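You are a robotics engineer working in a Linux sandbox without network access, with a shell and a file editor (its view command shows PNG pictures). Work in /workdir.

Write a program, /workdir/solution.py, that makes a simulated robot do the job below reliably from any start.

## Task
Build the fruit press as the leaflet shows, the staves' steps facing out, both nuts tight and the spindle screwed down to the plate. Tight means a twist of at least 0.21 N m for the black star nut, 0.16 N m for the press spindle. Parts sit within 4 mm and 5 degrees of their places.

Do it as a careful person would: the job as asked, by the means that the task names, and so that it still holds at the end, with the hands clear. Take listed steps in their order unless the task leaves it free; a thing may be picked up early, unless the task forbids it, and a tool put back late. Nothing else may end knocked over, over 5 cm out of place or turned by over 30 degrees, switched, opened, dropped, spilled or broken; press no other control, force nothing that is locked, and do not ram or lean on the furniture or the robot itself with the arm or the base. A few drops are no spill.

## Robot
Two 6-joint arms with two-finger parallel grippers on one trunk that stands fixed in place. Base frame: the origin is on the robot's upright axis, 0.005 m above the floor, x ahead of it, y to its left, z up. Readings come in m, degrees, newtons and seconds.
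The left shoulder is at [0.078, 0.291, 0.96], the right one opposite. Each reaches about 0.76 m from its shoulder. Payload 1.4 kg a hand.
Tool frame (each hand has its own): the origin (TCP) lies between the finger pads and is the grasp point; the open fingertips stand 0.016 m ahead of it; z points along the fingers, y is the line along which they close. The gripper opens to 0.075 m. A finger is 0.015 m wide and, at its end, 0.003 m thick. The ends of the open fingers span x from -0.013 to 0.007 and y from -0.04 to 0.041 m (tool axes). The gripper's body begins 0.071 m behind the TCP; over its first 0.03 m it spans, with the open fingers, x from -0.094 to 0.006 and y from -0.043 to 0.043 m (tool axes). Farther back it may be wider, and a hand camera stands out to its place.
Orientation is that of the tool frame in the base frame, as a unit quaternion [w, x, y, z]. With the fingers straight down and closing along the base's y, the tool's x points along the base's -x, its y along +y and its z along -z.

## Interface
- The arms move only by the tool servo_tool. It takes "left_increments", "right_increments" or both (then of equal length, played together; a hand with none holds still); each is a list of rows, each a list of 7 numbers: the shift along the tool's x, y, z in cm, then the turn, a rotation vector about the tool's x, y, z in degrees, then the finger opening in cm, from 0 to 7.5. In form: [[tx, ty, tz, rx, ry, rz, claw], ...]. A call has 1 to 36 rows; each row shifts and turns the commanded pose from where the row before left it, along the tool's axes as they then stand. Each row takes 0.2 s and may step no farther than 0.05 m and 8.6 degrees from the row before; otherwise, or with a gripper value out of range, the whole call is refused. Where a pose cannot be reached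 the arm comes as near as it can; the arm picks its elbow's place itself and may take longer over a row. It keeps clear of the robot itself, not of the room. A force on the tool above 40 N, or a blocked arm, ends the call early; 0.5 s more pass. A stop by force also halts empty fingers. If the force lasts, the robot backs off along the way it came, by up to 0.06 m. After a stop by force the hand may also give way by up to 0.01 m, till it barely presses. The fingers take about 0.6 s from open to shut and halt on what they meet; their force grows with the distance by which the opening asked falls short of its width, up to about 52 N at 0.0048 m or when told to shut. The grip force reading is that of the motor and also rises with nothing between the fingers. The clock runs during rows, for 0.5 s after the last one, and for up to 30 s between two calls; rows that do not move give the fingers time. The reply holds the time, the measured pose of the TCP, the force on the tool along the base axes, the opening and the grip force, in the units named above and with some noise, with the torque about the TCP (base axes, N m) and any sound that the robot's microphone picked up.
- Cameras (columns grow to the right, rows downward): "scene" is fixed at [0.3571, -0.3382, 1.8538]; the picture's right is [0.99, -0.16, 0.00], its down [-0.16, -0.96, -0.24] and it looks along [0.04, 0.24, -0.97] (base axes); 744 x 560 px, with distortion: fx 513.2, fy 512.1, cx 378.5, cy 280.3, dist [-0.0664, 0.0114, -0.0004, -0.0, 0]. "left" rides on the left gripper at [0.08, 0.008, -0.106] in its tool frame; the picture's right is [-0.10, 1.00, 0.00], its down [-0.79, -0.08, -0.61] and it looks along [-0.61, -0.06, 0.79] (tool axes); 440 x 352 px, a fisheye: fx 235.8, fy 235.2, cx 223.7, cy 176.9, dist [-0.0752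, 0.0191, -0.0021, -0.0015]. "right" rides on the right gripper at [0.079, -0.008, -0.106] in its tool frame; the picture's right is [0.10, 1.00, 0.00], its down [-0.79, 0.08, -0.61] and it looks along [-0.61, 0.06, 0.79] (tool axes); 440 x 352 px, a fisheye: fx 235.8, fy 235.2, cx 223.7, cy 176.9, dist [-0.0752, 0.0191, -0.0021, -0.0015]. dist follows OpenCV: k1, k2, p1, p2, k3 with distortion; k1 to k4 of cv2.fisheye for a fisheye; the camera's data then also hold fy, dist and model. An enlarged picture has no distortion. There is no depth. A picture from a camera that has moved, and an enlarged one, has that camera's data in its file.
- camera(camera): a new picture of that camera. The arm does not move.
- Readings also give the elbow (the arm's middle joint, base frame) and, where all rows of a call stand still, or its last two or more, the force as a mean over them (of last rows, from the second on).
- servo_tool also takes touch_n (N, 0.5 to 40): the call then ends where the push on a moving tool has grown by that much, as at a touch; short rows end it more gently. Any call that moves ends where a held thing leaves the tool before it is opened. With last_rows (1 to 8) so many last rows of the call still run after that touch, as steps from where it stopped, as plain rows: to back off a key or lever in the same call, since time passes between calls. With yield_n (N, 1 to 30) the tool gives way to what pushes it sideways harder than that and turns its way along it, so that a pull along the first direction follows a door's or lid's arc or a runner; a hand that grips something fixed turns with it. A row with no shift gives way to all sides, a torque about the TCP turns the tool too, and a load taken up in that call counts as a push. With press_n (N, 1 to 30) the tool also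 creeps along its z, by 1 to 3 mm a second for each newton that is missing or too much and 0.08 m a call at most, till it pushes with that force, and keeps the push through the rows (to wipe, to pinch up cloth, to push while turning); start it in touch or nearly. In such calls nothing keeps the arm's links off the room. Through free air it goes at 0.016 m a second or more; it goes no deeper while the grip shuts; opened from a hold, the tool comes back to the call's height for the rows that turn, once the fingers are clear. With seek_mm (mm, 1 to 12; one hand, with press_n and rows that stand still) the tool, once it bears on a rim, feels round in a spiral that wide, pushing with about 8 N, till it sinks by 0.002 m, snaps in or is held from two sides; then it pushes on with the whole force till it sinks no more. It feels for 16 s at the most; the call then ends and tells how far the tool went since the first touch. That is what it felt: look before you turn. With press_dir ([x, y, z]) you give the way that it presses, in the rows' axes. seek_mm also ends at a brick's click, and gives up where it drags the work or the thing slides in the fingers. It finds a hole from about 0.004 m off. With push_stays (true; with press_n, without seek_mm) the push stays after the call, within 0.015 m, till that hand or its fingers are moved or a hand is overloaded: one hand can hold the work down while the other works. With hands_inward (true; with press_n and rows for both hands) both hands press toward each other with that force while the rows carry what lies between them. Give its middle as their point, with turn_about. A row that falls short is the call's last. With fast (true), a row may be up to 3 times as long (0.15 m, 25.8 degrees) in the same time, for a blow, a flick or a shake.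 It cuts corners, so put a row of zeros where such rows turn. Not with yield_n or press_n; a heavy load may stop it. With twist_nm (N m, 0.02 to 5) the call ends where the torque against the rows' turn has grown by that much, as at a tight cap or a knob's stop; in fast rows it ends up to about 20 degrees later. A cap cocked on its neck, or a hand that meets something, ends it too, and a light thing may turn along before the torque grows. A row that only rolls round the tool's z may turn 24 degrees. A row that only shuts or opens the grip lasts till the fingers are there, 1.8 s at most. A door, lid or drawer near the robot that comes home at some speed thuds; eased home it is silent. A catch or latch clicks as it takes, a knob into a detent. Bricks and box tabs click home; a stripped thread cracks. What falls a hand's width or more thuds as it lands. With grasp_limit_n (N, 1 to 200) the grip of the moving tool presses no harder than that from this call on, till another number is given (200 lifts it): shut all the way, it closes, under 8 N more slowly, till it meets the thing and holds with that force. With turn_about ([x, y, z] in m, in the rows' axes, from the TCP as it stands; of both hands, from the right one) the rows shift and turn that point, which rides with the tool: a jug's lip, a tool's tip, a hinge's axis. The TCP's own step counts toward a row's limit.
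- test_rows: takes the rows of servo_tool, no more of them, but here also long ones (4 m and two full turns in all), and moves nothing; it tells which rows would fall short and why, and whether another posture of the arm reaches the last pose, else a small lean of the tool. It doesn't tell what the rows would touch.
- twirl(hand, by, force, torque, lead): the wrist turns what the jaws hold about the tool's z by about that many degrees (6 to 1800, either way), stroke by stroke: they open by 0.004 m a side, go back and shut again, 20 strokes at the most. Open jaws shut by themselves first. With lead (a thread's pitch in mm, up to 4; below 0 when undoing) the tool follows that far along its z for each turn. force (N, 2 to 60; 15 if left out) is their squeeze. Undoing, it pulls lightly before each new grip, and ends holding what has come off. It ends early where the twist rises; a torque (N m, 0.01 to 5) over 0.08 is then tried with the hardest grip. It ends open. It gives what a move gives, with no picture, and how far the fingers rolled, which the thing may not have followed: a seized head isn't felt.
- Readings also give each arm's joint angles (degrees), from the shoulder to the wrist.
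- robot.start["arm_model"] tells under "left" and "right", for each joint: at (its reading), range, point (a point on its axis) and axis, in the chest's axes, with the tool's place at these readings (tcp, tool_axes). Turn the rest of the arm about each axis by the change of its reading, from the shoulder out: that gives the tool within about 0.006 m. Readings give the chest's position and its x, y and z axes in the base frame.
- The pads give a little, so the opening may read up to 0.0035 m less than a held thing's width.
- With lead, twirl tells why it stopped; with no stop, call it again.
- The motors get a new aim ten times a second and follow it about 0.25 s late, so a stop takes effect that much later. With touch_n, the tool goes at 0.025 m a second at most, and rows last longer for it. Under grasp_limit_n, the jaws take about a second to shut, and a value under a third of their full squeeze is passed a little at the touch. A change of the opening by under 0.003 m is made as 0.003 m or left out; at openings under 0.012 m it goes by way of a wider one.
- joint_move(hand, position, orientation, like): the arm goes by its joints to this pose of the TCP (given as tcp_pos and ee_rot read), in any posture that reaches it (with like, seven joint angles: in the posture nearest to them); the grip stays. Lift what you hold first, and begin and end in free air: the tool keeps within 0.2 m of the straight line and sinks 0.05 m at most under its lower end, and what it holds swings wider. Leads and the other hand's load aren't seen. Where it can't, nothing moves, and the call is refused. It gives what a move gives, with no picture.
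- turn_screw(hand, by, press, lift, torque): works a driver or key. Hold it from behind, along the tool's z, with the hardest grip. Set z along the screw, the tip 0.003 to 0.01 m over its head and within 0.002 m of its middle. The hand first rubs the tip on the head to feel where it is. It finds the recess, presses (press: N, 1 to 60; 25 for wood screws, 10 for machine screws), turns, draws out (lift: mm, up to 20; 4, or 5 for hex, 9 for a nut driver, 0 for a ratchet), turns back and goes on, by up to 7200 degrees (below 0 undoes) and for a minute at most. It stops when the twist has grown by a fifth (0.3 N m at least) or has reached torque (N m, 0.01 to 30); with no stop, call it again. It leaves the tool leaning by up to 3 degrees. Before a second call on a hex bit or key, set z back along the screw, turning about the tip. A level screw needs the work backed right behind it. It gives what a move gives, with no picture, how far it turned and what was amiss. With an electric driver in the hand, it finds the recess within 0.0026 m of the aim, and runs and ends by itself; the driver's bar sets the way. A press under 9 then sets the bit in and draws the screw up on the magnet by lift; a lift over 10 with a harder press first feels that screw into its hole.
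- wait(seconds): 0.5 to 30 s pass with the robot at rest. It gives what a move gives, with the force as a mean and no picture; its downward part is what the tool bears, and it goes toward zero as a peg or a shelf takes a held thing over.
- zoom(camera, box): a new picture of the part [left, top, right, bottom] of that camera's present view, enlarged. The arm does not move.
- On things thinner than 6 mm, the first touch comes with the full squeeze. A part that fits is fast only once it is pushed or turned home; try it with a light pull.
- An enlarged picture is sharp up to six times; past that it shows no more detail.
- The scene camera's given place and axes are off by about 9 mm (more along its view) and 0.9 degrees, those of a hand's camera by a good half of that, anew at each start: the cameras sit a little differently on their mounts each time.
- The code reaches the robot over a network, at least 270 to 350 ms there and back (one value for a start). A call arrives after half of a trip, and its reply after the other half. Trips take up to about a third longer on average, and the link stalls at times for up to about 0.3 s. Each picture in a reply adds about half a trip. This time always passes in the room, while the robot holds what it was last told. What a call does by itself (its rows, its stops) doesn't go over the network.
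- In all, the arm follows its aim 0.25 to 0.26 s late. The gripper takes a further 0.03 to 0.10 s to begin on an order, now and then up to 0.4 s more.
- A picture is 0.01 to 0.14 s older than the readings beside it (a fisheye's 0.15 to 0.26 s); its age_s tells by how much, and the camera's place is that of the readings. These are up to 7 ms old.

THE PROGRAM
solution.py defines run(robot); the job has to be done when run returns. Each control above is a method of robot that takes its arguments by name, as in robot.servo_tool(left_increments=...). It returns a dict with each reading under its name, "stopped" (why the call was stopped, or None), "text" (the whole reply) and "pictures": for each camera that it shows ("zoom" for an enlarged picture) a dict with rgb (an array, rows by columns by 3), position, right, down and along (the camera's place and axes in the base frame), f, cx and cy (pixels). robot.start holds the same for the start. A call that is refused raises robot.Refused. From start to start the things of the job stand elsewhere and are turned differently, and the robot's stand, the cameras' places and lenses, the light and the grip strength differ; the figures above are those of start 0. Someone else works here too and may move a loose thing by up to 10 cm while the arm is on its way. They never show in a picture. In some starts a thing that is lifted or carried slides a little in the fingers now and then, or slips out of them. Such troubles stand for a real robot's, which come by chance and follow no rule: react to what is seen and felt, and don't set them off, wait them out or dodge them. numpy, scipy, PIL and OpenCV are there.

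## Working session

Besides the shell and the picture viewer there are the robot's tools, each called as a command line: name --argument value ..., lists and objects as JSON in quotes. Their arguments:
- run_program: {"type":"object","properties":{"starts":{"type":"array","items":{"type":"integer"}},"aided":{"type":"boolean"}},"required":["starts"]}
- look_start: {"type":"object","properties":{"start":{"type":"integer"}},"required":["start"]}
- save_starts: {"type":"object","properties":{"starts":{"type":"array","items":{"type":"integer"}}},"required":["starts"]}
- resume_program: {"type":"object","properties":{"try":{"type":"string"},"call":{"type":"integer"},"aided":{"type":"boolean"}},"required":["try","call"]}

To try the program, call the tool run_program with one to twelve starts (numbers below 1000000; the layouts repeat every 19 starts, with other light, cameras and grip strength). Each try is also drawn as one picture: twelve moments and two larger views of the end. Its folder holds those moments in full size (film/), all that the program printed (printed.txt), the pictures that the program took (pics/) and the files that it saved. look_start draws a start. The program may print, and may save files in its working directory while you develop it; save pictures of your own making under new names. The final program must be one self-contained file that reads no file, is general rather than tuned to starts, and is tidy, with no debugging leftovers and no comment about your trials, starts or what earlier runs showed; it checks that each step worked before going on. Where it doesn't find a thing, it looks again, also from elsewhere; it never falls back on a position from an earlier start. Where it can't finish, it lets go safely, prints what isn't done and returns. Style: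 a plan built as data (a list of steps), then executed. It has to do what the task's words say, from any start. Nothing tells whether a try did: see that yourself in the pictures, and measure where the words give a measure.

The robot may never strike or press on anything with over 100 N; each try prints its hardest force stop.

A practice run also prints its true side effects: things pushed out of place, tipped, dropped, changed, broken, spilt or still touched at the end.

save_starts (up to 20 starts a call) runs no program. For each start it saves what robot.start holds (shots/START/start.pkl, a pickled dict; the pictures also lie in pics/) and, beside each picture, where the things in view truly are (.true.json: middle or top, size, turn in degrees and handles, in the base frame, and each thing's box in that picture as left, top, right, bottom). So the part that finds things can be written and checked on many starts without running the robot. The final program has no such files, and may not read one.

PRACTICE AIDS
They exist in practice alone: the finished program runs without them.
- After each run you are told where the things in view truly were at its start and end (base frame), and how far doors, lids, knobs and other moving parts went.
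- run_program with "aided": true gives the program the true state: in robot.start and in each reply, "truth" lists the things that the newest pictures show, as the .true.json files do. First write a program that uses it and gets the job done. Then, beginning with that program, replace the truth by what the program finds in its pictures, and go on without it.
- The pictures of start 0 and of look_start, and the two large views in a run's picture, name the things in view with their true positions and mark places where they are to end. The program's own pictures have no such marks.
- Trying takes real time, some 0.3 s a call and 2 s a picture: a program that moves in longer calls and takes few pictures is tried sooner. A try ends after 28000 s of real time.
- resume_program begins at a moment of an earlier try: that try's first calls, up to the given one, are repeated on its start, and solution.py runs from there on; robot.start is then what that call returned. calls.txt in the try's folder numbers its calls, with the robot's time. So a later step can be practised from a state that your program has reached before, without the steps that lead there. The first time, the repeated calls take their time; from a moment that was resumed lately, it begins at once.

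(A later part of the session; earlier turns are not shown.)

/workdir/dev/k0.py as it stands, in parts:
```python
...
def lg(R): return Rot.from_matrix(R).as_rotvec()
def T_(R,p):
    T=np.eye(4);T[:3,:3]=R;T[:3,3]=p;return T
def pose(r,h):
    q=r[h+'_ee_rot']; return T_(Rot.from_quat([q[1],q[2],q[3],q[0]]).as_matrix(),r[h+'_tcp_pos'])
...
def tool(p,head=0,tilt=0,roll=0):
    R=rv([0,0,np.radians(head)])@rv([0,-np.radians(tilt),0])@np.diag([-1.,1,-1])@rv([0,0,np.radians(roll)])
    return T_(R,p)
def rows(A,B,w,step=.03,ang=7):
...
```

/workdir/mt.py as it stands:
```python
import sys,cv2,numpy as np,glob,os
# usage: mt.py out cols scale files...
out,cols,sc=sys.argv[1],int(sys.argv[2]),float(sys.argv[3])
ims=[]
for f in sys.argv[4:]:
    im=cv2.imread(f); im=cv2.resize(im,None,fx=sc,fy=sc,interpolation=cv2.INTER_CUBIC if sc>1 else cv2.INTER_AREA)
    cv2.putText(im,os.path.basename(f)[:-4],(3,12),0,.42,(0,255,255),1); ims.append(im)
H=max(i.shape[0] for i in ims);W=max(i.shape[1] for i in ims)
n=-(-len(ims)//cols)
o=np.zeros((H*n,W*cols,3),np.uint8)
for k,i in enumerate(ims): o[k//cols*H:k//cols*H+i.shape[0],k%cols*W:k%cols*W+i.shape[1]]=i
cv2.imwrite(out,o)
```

View /workdir/v/a.png

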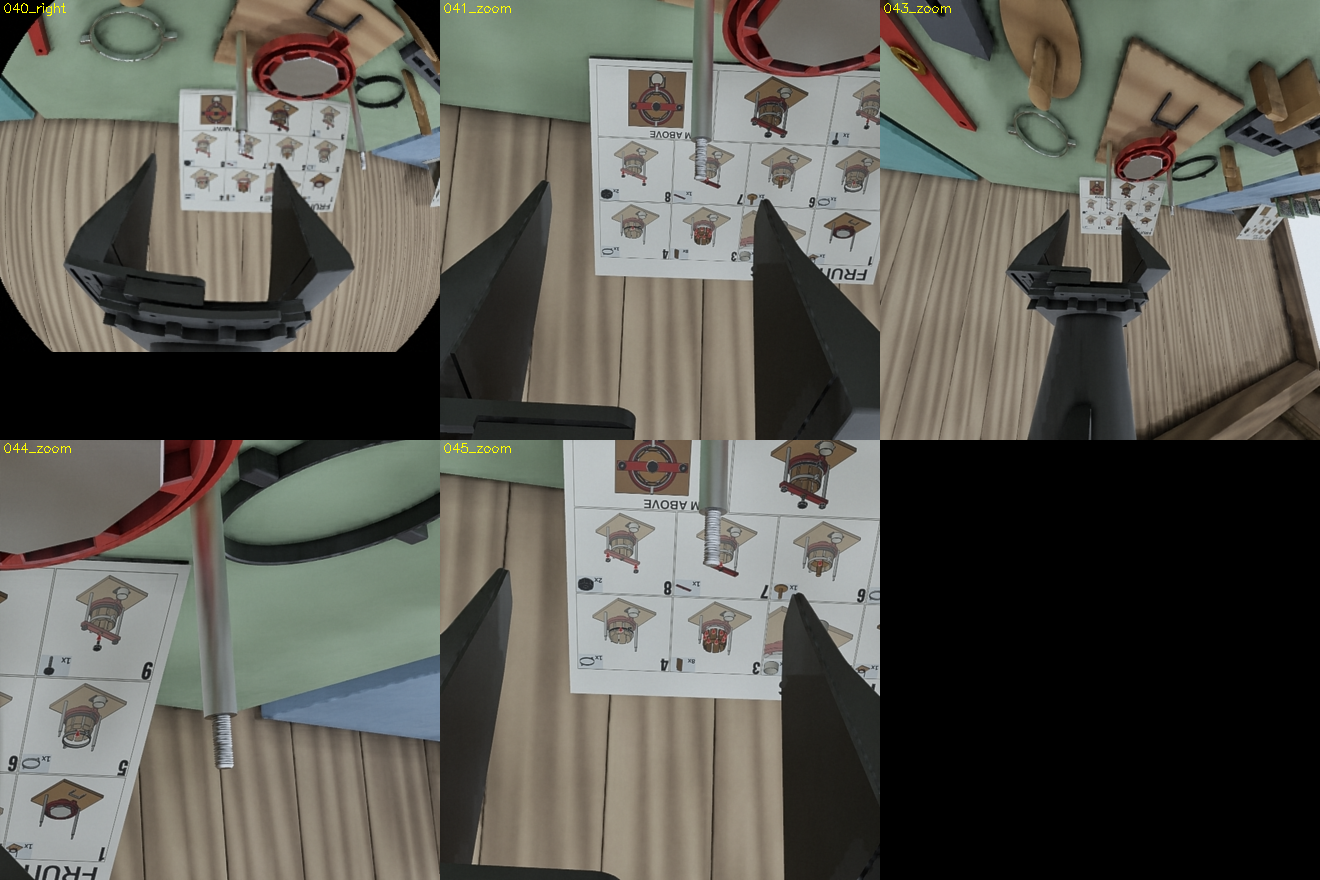

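```bash
cd /workdir; cat >> dev/k0.py <<'E'
def proj(c,P):
    P=np.atleast_2d(P)-np.array(c['position']); X=P@np.array([c['right'],c['down'],c['along']]).T
    x,y=X[:,0]/X[:,2],X[:,1]/X[:,2]; r=np.hypot(x,y)+1e-9; k=c.get('dist')
    s=1
    if c.get('model')=='fisheye':
        t=np.arctan(r); s=t*(1+k[0]*t**2+k[1]*t**4+k[2]*t**6+k[3]*t**8)/r
    elif k is not None: s=1+k[0]*r**2+k[1]*r**4
    return np.c_[c['f']*x*s+c['cx'],c.get('fy',c['f'])*y*s+c['cy']]
class Bot:
    def __init__(s,robot):
        s.robot=robot; s.r=robot.start; s.C={h:pose(s.r,h) for h in ('left','right')}; s.w={'left':7.5,'right':7.5}; s.log=[]
        s.chest=T_(np.array(s.r['chest axes']).T,s.r['chest position'])
        s.mount={}
        for h in s.C:
            c=s.r['pictures'][h]; s.mount[h]=np.linalg.inv(s.C[h])@T_(np.array([c['right'],c['down'],c['along']]).T,c['position'])
    def go(s,h,G,w=None,settle=3,step=.03,ang=6,**k):
        if w is not None: s.w[h]=w
        R=rows(s.C[h],G,s.w[h],step,ang)+[[0,0,0,0,0,0,s.w[h]]]*settle
        for i in range(0,len(R),36):
            s.r=s.robot.servo_tool(**{h+'_increments':R[i:i+36]},**k)
        s.C[h]=G; s.show(h); return s.r
    def show(s,h):
        r=s.r;P=pose(r,h);C=s.C[h]
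        print(h,r['time_s'],np.round(P[:3,3],4),'err',np.round((P-C)[:3,3]*1e3,1),np.round(np.degrees(lg(P[:3,:3]@C[:3,:3].T)),1),r[h+'_joint angles'],r[h+'_contact_force'],r[h+'_torque'],r[h+'_width'],r[h+'_grasp_force'],r['stopped'],[l for l in r['text'].split('\n') if not l.startswith(('left_','right_','chest','time_s')) and 'joints allow' not in l])
    def cam(s,h):
        c=dict(s.robot.start['pictures'][h])
        if h!='scene':
            T=pose(s.r,h)@s.mount[h]; c.update(position=T[:3,3],right=T[:3,0],down=T[:3,1],along=T[:3,2])
        return c
    def look(s,h,p,rad,tag=''):
        c=s.cam(h); d=np.array(p)-c['position']; d/=np.linalg.norm(d); u=np.cross(d,c['down']);u/=np.linalg.norm(u);v=np.cross(d,u)
        uv=proj(c,[np.array(p)+rad*a for a in (u,-u,v,-v)]); H,W=c['rgb'].shape[:2]
        box=[max(0,uv[:,0].min()),max(0,uv[:,1].min()),min(W,uv[:,0].max()),min(H,uv[:,1].max())]
        return s.zoom(h,box,tag)
    def zoom(s,h,box,tag=''):
        try: pic=s.robot.zoom(camera=h,box=[int(b) for b in box])['pictures']['zoom']
        except s.robot.Refused as e: print('refused',tag,box,e); return
        s.log.append(dict(tag=tag,cam=h,pic=pic,box=box,r={k:v for k,v in s.r.items() if k!='pictures'}))
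        import cv2; os.makedirs('o',exist_ok=True); cv2.imwrite(f'o/{len(s.log)-1:03d}_{h}_{tag}.png',pic['rgb'][:,:,::-1])
        return pic
    def save(s): pickle.dump(dict(log=s.log,start=s.robot.start),open('log.pkl','wb'))
E
cat dev/k0.py > solution.py; cat >> solution.py <<'E'
def run(robot):
    b=Bot(robot)
    ctr=[.60,-.035,.80]
    b.go('left',tool([.25,.40,1.03],20,0))
    for p,hd,tl in [([.40,-.2,1.02],20,10),([.45,-.06,.98],25,20),([.53,-.05,1.0],25,35),([.6,-.05,1.04],25,60),([.42,-.08,.88],20,30),([.42,-.08,.84],20,60),([.55,-.25,.95],60,45)]:
        b.go('right',tool(p,hd,tl),settle=5)
        b.zoom('right',[40,0,400,250],'wide')
        b.look('right',[.58,-.037,.82],.16,'base')
        b.look('right',ctr,.09,'tray')
        b.look('right',[.49,-.045,.76],.06,'bracket')
    b.go('right',tool([.45,-.25,.98],10,30))
    for p,hd,tl in [([.36,-.28,.90],0,20),([.33,-.25,.83],0,60),([.42,-.42,.86],-10,45),([.56,-.40,.86],0,50)]:
        b.go('right',tool(p,hd,tl),settle=5)
        b.zoom('right',[40,0,400,250],'wide')
        for n,c,r in [('cup',[.406,-.288,.752],.05),('plate',[.509,-.286,.78],.08),('nut',[.381,-.16,.743],.035),('bar',[.592,-.483,.746],.1),('hoop',[.665,-.31,.743],.1),('spindle',[.41,-.43,.75],.06),('block',[.5,-.40,.76],.06)]:
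            if c[0]>p[0]-.03: b.look('right',c,r,n)
    b.go('right',tool([.35,-.4,1.0],0,10))
    for p,hd,tl in [([.35,.3,.95],0,10),([.45,.28,.92],0,40),([.5,.27,.88],0,50)]:
        b.go('left',tool(p,hd,tl),settle=5)
        b.zoom('left',[40,0,400,250],'wide')
        for n,c,r in [('stave',[.534,.353,.783],.065),('stave',[.493,.198,.783],.065),('stave',[.403,.362,.783],.065),('hoop',[.594,.218,.743],.1)]:
            b.look('left',c,r,n)
    # gripper portraits
    b.go('left',tool([.35,.25,1.05],-20,40))
    b.go('left',tool([.38,.12,1.12],-85,52),settle=5)
    for hd,tl,ro,w in [(0,60,0,7.5),(0,60,90,7.5),(0,60,-90,7.5),(0,60,-90,0),(0,0,0,0),(70,80,0,4)]:
        b.go('right',tool([.42,-.18,1.05 if tl else .98],hd,tl,ro),w,settle=6)
        P=pose(b.r,'right')
        b.look('left',(P@[-.02,0,-.1,1])[:3],.19,'hand')
        b.look('left',(P@[-.02,0,-.03,1])[:3],.08,'fingers')
        b.look('scene',(P@[-.02,0,-.1,1])[:3],.15,'hand')
    b.save()
E
```

```text
(no output)
```

run_program --starts '[0]'

```text
start 0: the program ran to its end; ended at 131 s after 112 calls; force stops 0; side effects: none; picture: runs/007_start0/film.png
truly, at the start (base frame, m): fruit press base middle [0.561, -0.039, 0.839], turned -84.0 degrees; white juice cup middle [0.406, -0.288, 0.752], turned 168.0 degrees; oak stave middle [0.403, 0.362, 0.783], turned 146.0 degrees; oak stave middle [0.39, 0.087, 0.783], turned 12.0 degrees; oak stave middle [0.331, 0.073, 0.783], turned -130.0 degrees; oak stave middle [0.322, 0.203, 0.783], turned 155.0 degrees; oak stave middle [0.534, 0.353, 0.783], turned -41.0 degrees; oak stave middle [0.493, 0.198, 0.783], turned 101.0 degrees; oak stave middle [0.403, 0.036, 0.783], turned -81.0 degrees; oak stave middle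 [0.317, 0.252, 0.783], turned 161.0 degrees; wide black hoop middle [0.594, 0.218, 0.743], turned -90.0 degrees; narrow steel hoop middle [0.665, -0.31, 0.743], turned -81.0 degrees; oak pressing plate middle [0.509, -0.286, 0.783], turned 98.0 degrees; red crossbar middle [0.592, -0.483, 0.746], turned 177.0 degrees; black star nut middle [0.381, -0.16, 0.743], turned -113.0 degrees; black star nut middle [0.374, -0.089, 0.743], turned 11.0 degrees
truly, at the end (base frame, m): fruit press base middle [0.561, -0.039, 0.839], turned -84.0 degrees; white juice cup middle [0.406, -0.288, 0.752], turned 168.0 degrees; oak stave middle [0.403, 0.362, 0.783], turned 146.0 degrees; oak stave middle [0.39, 0.087, 0.783], turned 12.0 degrees; oak stave middle [0.331, 0.073, 0.783], turned -130.0 degrees; oak stave middle [0.322, 0.203, 0.783], turned 155.0 degrees; oak stave middle [0.534, 0.353, 0.783], turned -41.0 degrees; oak stave middle [0.493, 0.198, 0.783], turned 101.0 degrees; oak stave middle [0.403, 0.036, 0.783], turned -81.0 degrees; oak stave middle [0.317, 0.252, 0.783], turned 161.0 degrees; wide black hoop middle [0.594, 0.218, 0.743], turned -90.0 degrees; narrow steel hoop middle [0.665, -0.31, 0.743], turned -81.0 degrees; oak pressing plate middle [0.509, -0.286, 0.783], turned 98.0 degrees; red crossbar middle [0.592, -0.483, 0.746], turned 177.0 degrees; black star nut middle [0.381, -0.16, 0.743], turned -113.0 degrees; black star nut middle [0.374, -0.089, 0.743], turned 11.0 degrees
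, 0.0, 174.4, -47.3, 105.5, 9.0] [1.9, -0.8, 3.3] [-0.04, 0.11, 0.13] 0.0752 0.1 None []
right 58.2 [ 0.4184 -0.419   0.8613] err [-1.6  1.   1.3] [-0.4 -1.  -1. ] [-20.5, 5.1, 0.0, 138.7, -9.5, 83.5, -6.6] [-5.8, 3.4, 0.2] [-0.1, -0.11, -0.16] 0.0752 0.0 None []
right 64.3 [ 0.5589 -0.4049  0.8654] err [-1.1 -4.9  5.4] [-0.3 -1.1 -1.8] [-14.3, 28.1, 0.0, 109.9, -8.4, 80.5, -8.1] [-7.8, 0.9, 1.0] [-0.06, -0.1, -0.13] 0.0752 0.1 None []
right 68.9 [ 0.3521 -0.3949  0.9878] err [  2.1   5.1 -12.2] [ 1.9  0.9 -0.4] [-18.1, 9.3, 0.0, 91.9, 70.7, 85.4, -17.2] [0.2, 0.7, -3.8] [0.11, -0.15, -0.1] 0.0752 0.1 None []
left 71.9 [0.3473 0.2997 0.958 ] err [-2.7 -0.3  8. ] [-0.3 -0.2 -0.5] [-0.1, 3.7, 0.0, 104.9, 61.2, 89.7, -0.4] [-0.5, 1.3, 3.2] [0.0, 0.12, -0.08] 0.0752 0.0 None []
left 77.2 [0.4483 0.28   0.9187] err [-1.7  0.  -1.3] [-0.4  1.3 -0.9] [3.3, 3.7, 0.0, 120.9, 16.6, 91.2, 2.2] [4.7, 1.0, 1.7] [-0.04, 0.16, -0.11] 0.0752 0.0 None []
left 82.0 [0.501  0.2695 0.8871] err [ 1.  -0.5  7.1] [-0.5 -0.1 -0.9] [4.7, 12.7, 0.0, 125.4, -8.2, 92.7, 2.8] [0.5, 1.3, 3.4] [-0.03, 0.18, -0.13] 0.0752 0.1 None []
left 87.3 [0.3547 0.2545 1.0445] err [ 4.7  4.5 -5.5] [0.3 0.1 1.6] [5.9, -19.4, 0.0, 112.0, 48.2, 82.3, -9.8] [0.1, 0.1, -3.0] [0.04, -0.14, 0.1] 0.0752 0.0 None []
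left 91.3 [0.3825 0.1254 1.1191] err [ 2.5  5.4 -0.9] [ 0.9 -0.8  1.5] [13.4, 8.3, 0.0, 71.1, 77.0, 43.1, -60.1] [-4.0, 0.2, -4.5] [0.09, -0.02, 0.1] 0.0752 0.0 None []
right 95.1 [ 0.4205 -0.1788  1.0494] err [ 0.5  1.2 -0.6] [-0.4  1.   1.2] [26.4, -14.3, 0.0, 118.6, 19.4, 111.5, 13.3] [2.9, 1.3, 3.5] [-0.05, 0.15, 0.17] 0.0752 0.0 None []
right 101.5 [ 0.4213 -0.1817  1.0452] err [ 1.3 -1.7 -4.8] [-2.1  1.1 -0.1] [19.6, -22.3, 0.0, 133.2, 11.9, 107.8, 98.7] [4.4, 2.4, 2.2] [-0.18, 0.1, -0.08] 0.0752 0.1 None []
right 111.0 [ 0.4198 -0.179   1.0523] err [-0.2  1.   2.3] [1.3 0.4 0.1] [37.0, -12.8, 0.0, 125.0, 13.8, 120.6, -68.2] [0.5, 0.2, 3.8] [0.07, 0.15, 0.01] 0.0752 0.0 None []
right 115.4 [ 0.4199 -0.179   1.0523] err [-0.1  1.   2.3] [1.2 0.4 0. ] [37.0, -12.8, 0.0, 125.0, 13.8, 120.6, -68.3] [0.0, 1.3, 3.1] [0.04, 0.15, 0.05] 0.0 36.0 None []
right 122.4 [ 0.42   -0.1832  0.9821] err [ 0.  -3.2  2.1] [-0.8 -1.4  1. ] [16.7, 34.0, 0.0, 59.5, 85.3, 91.2, 15.6] [-10.9, -3.0, -5.8] [-0.06, -0.14, 0.11] 0.0 35.5 None []
right 129.4 [ 0.4221 -0.1803  1.0478] err [ 2.1 -0.3 -2.2] [-0.3  1.5 -1. ] [-4.8, -3.7, 0.0, 121.0, 7.4, 19.3, -31.9] [1.7, -1.0, 1.4] [-0.04, 0.16, -0.11] 0.04 0.1 None []
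```

```bash
cd /workdir; d=$(ls -d runs/* | tail -1); echo $d; python3 mt.py v/a.png 4 1 $d/o/*_{base,tray}.png;  python3 mt.py v/b.png 4 1 $d/o/*left_{hand,fingers}.png; python3 mt.py v/c.png 3 0.8 $d/o/*scene_hand.png
```

```text
runs/007_start0
```

View /workdir/v/a.png

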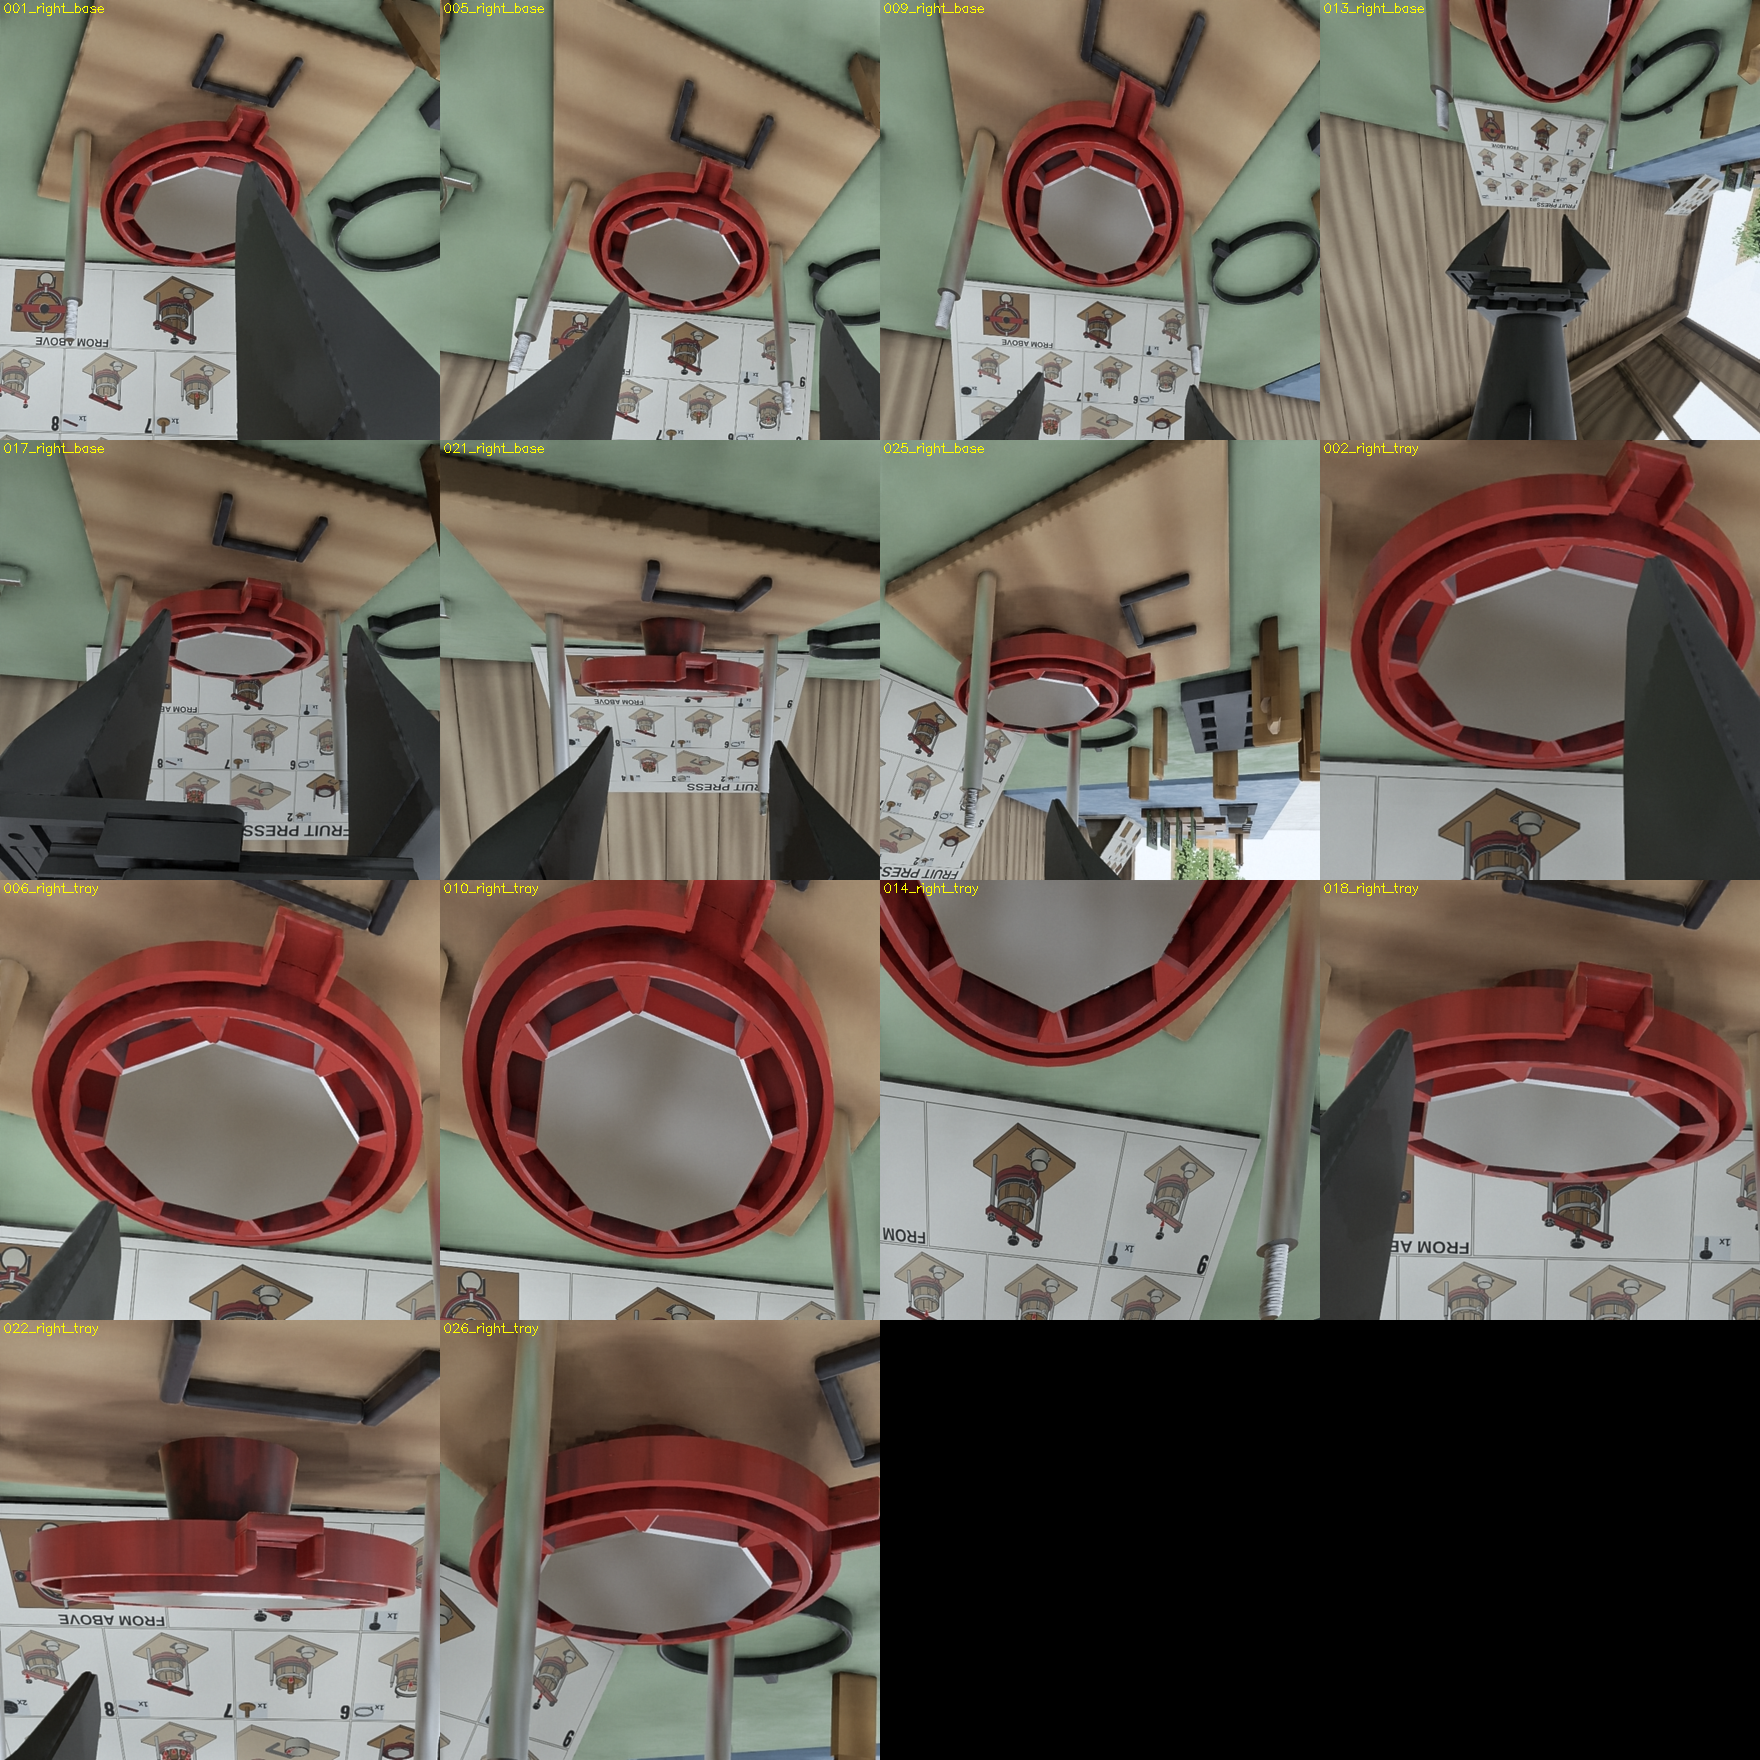

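View /workdir/v/c.png

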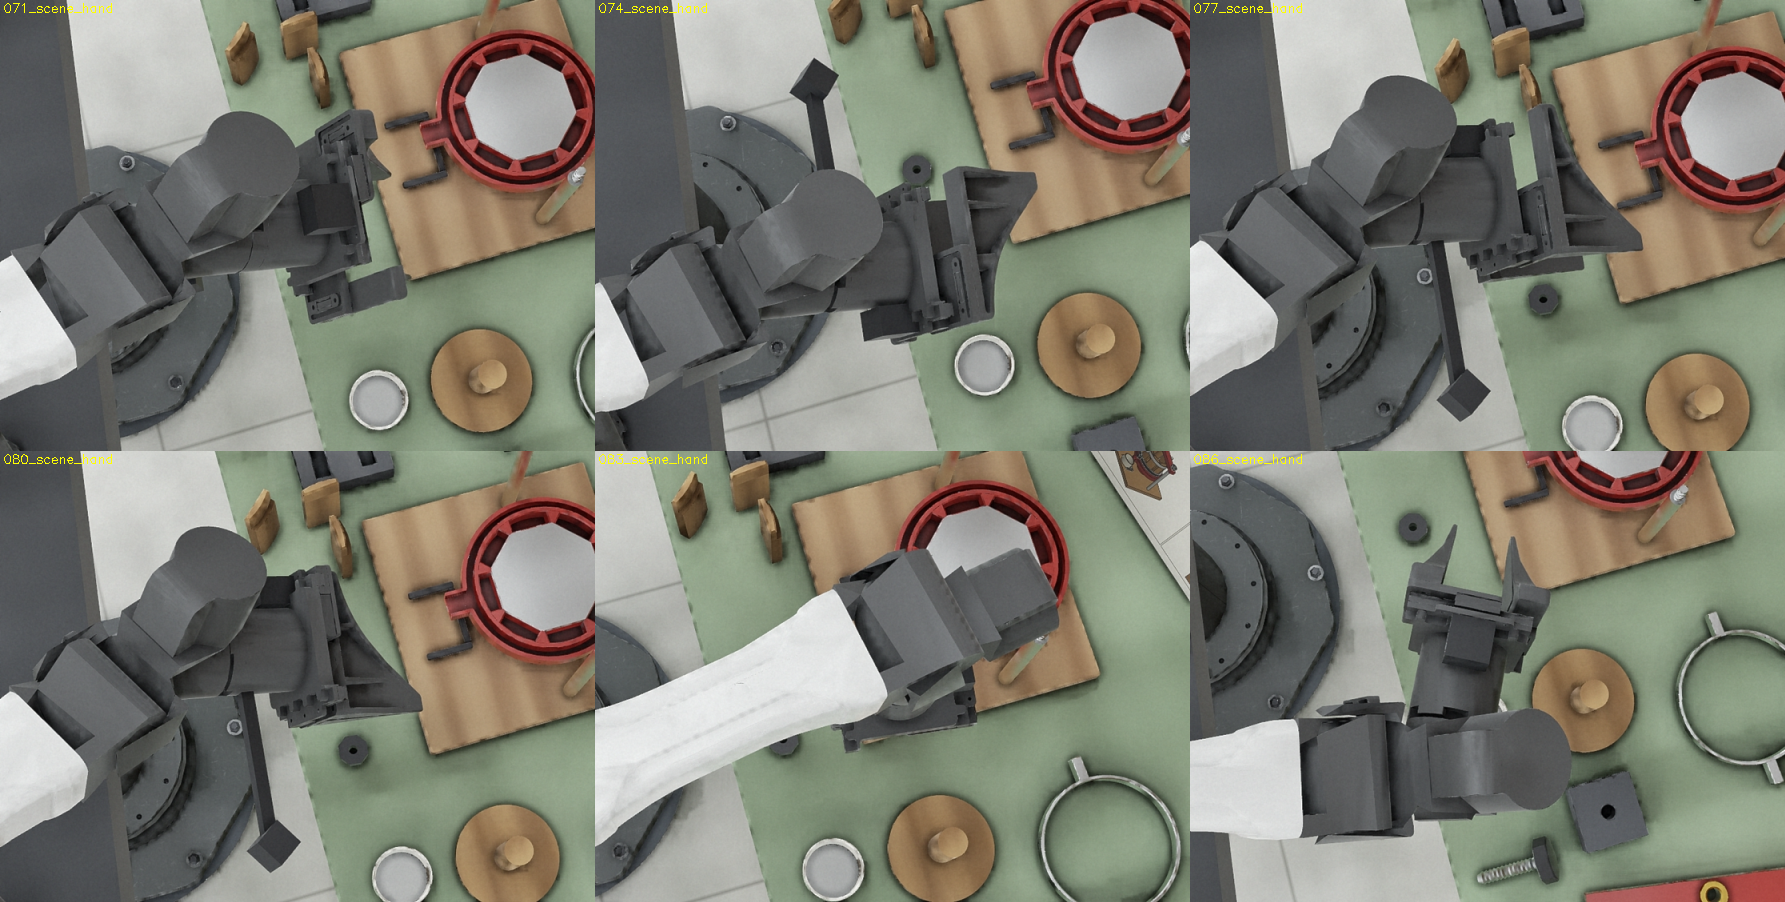

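```bash
cd /workdir; d=runs/007_start0; ls $d/o | sed -n 29,70p | tr '\n' ' '; python3 mt.py v/a.png 4 1 $d/o/*left_stave.png $d/o/*left_hoop.png; python3 mt.py v/c.png 4 1 $(ls $d/o/*right_{cup,nut}.png; ls $d/o/*right_{plate,bar,hoop,spindle}.png | grep -v '/03[01234]_') | head -3
```

```text
028_right_wide.png 029_right_cup.png 030_right_plate.png 031_right_nut.png 032_right_bar.png 033_right_hoop.png 034_right_spindle.png 035_right_block.png 036_right_wide.png 037_right_cup.png 038_right_plate.png 039_right_nut.png 040_right_bar.png 041_right_hoop.png 042_right_spindle.png 043_right_block.png 044_right_wide.png 045_right_cup.png 046_right_plate.png 047_right_bar.png 048_right_hoop.png 049_right_spindle.png 050_right_block.png 051_right_wide.png 052_right_bar.png 053_right_hoop.png 054_left_wide.png 055_left_stave.png 056_left_stave.png 057_left_stave.png 058_left_hoop.png 059_left_wide.png 060_left_stave.png 061_left_stave.png 062_left_stave.png 063_left_hoop.png 064_left_wide.png 065_left_stave.png 066_left_stave.png 067_left_stave.png 068_left_hoop.png 069_left_hand.png 
```

View /workdir/v/a.png

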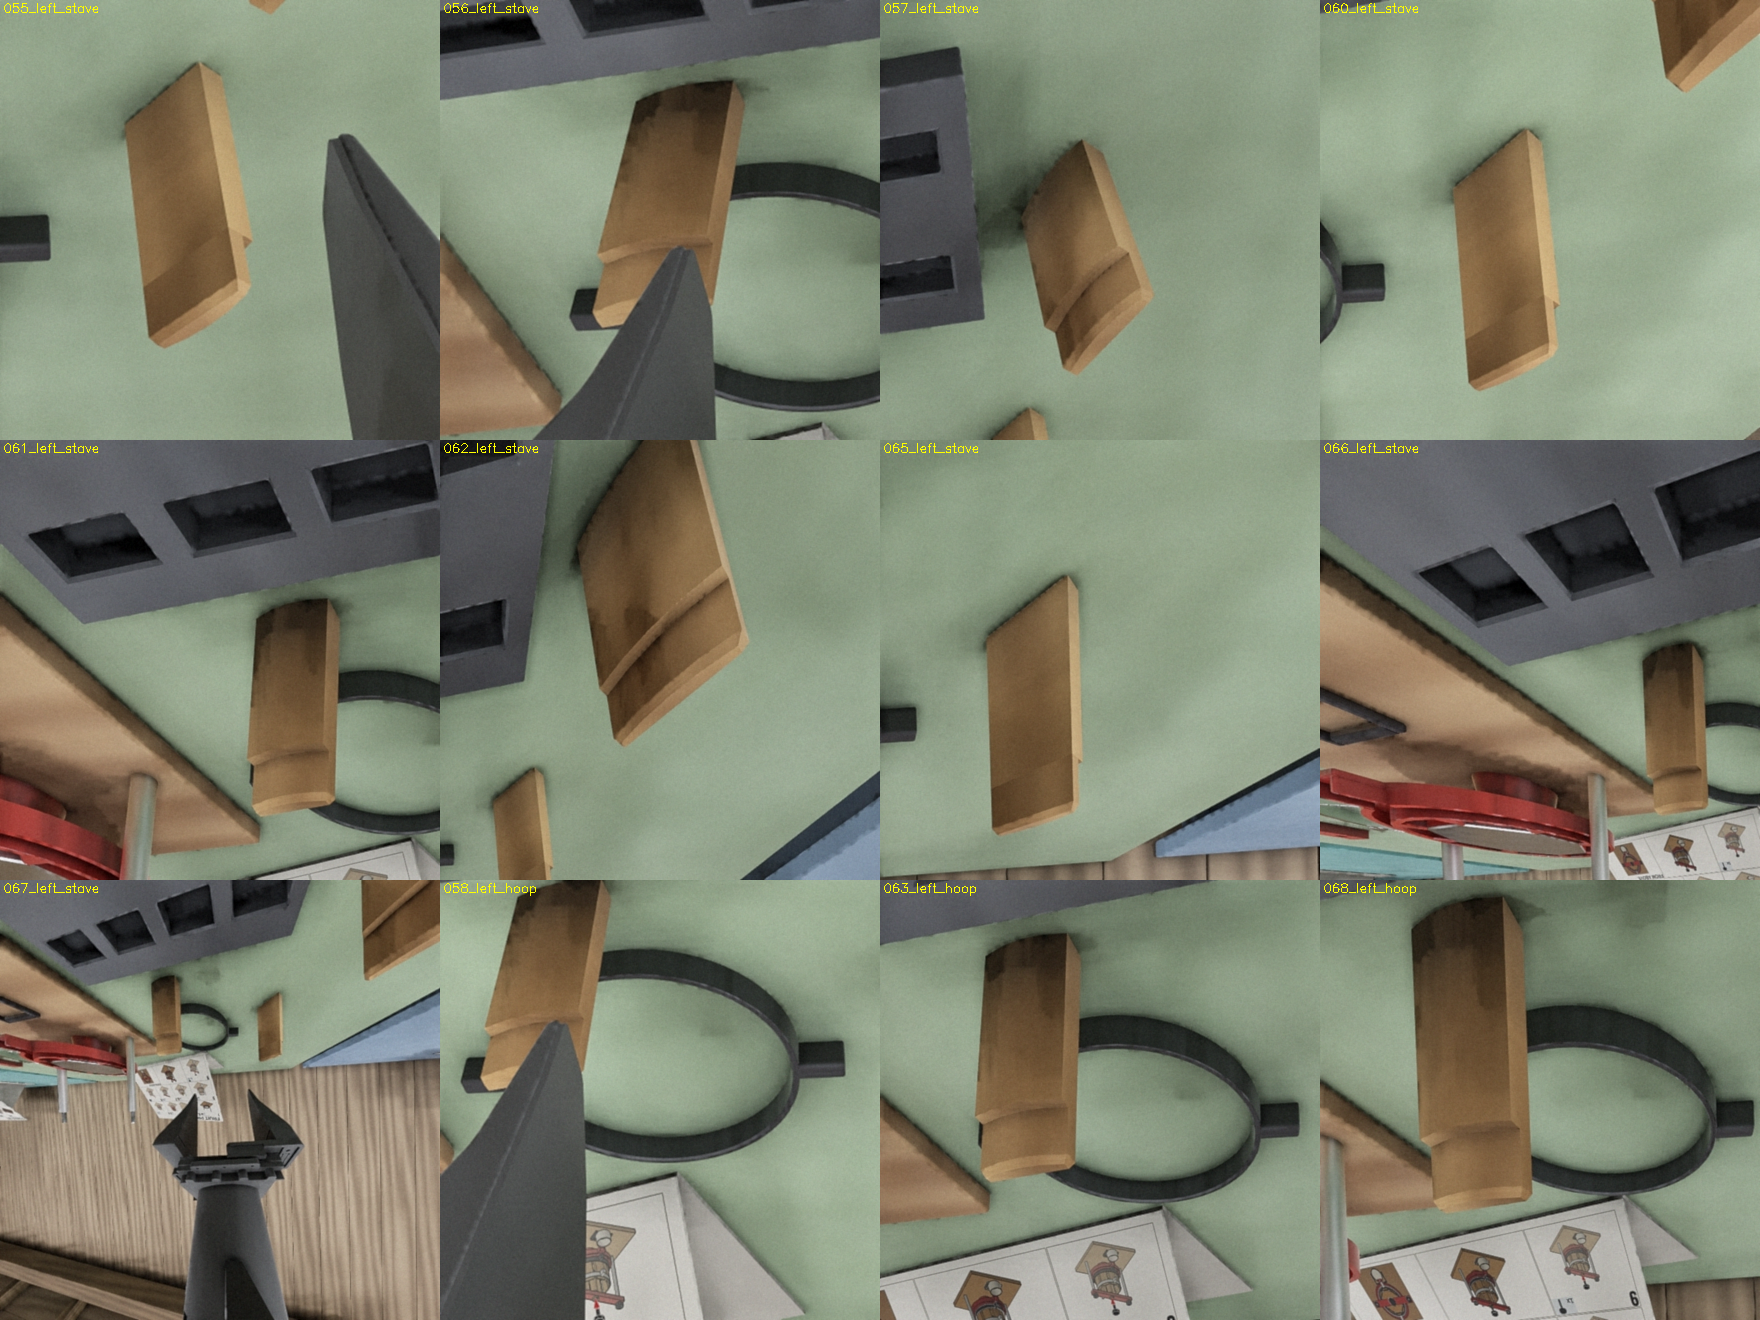

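View /workdir/v/c.png

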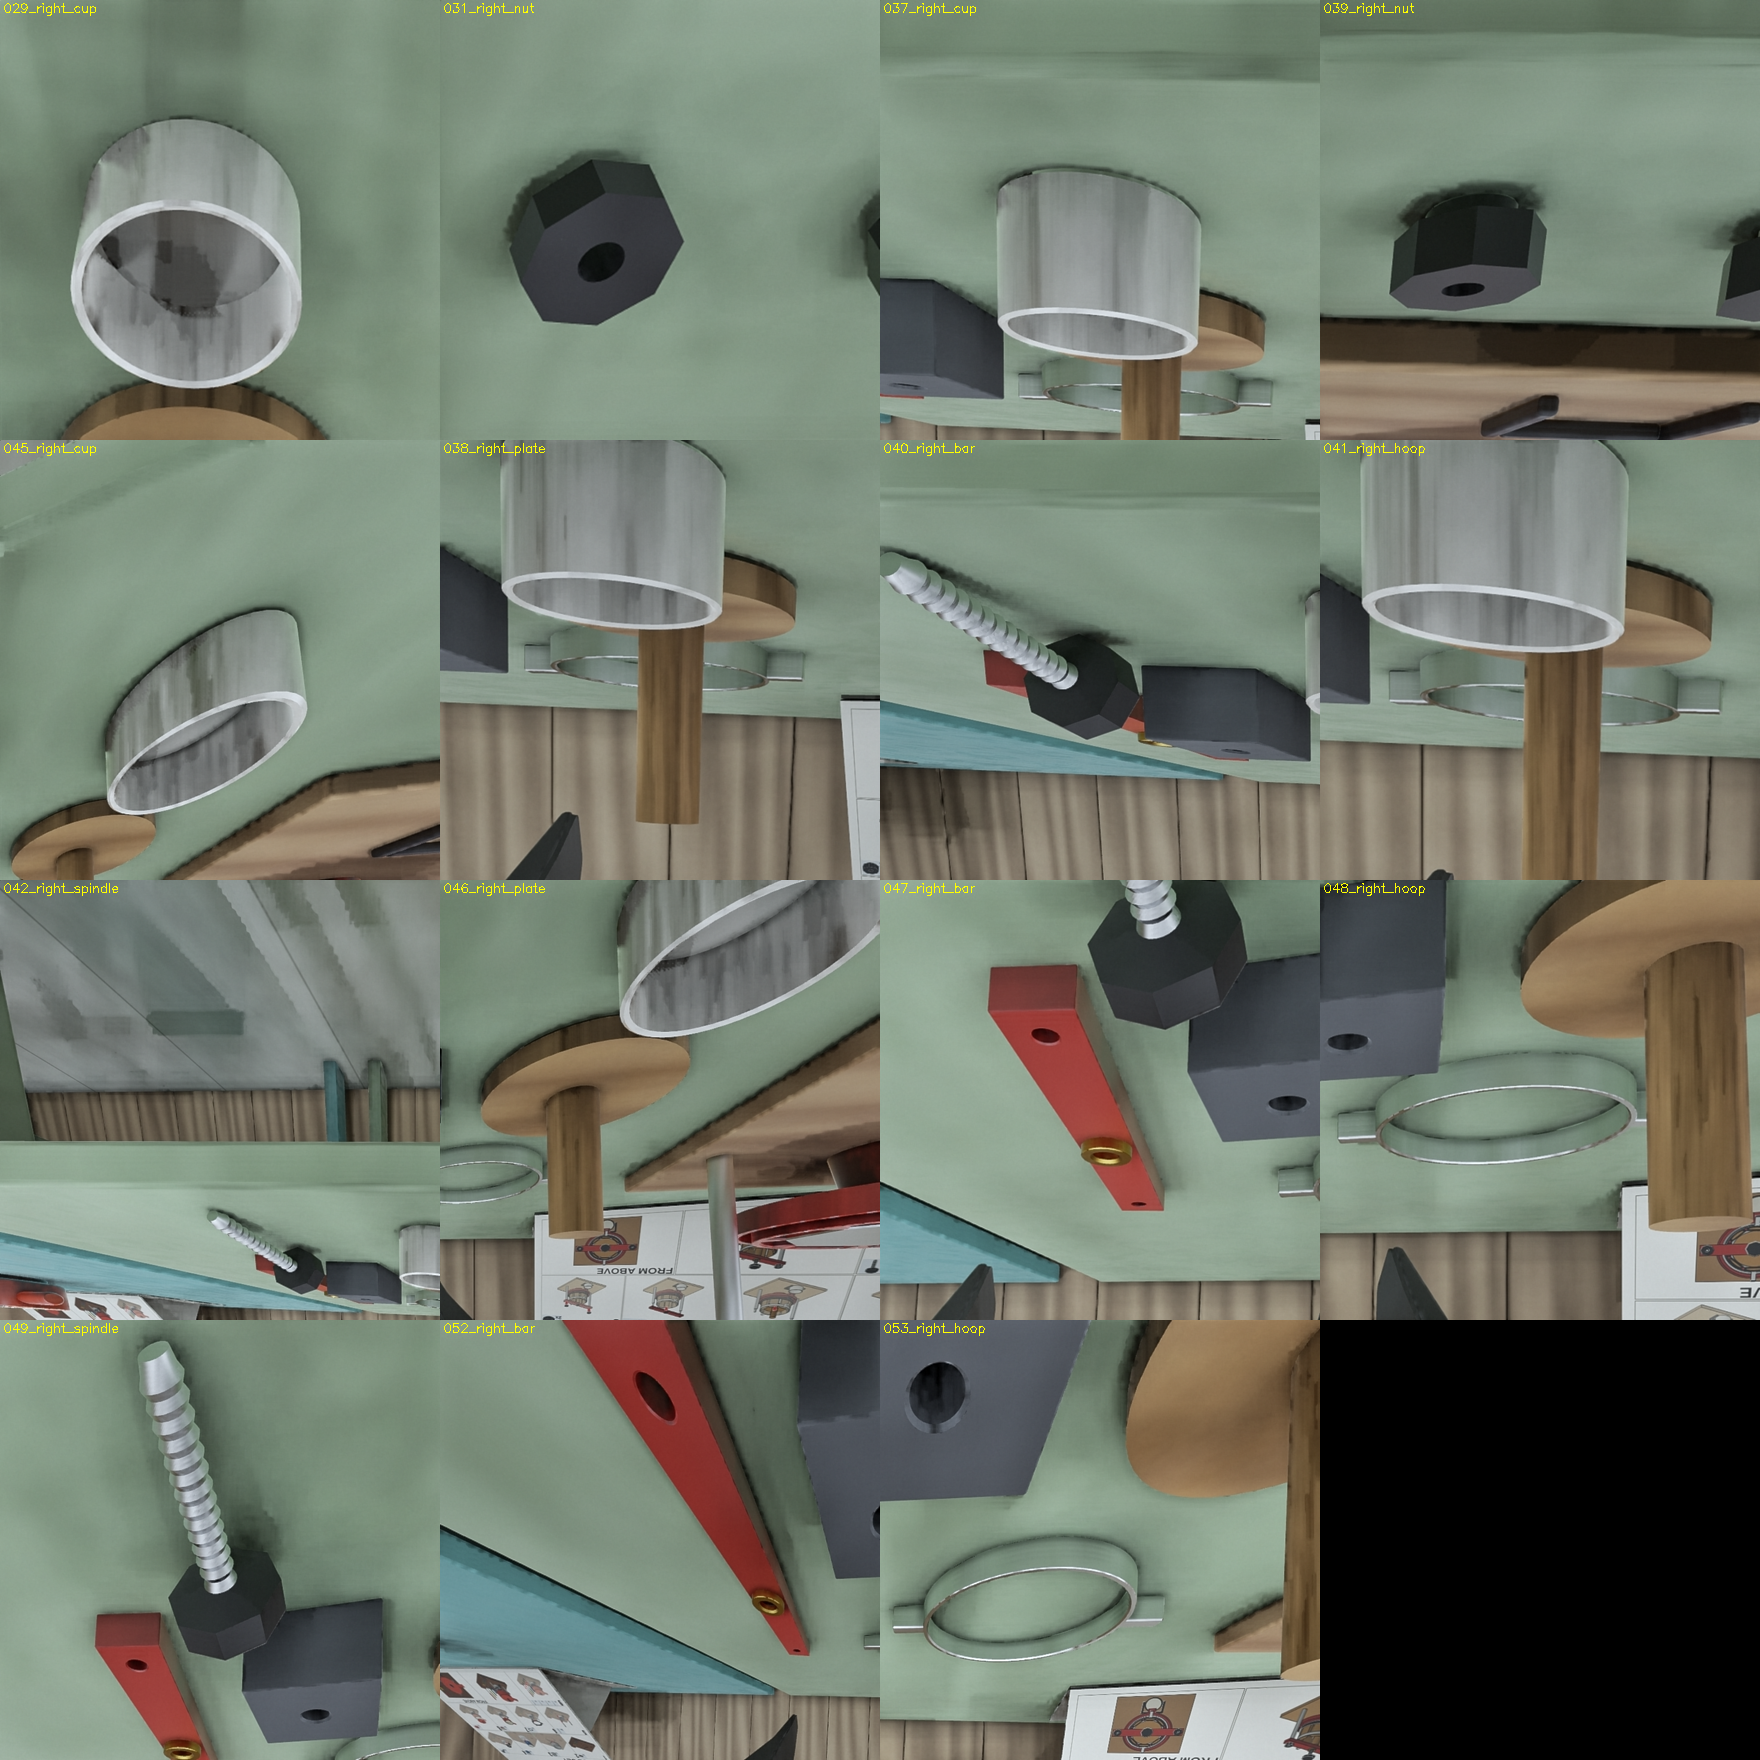

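```bash
cd /workdir; cat dev/k0.py > solution.py; cat >> solution.py <<'E'
def run(robot):
    b=Bot(robot)
    b.go('right',tool([.5,-.15,.95],0,60))
    b.go('right',tool([.55,-.135,.86],0,60))
    b.go('right',tool([.613,-.135,.86],0,60),step=.01)
    b.zoom('right',[100,50,340,250],'wide')
    b.go('right',tool([.613,-.135,.86],0,60),0)
    b.zoom('right',[100,50,340,250],'wide')
    for i in range(1,8):
        b.go('right',tool([.613-.02*i,-.135,.86],0,60),0,step=.004,settle=0)
        print([ (t['centre'],t['yaw'],t['tilt']) for t in b.r.get('truth',[]) if 'base' in t['name']])
        if b.r['stopped']: break
    b.go('right',b.C['right'],7.5)
    G=b.C['right'].copy();G[0,3]-=.05;G[2,3]+=.03
    b.go('right',G,7.5)
    b.look('scene',[.55,-.05,.8],.2)
    b.save()
E
```

```text
(no output)
```

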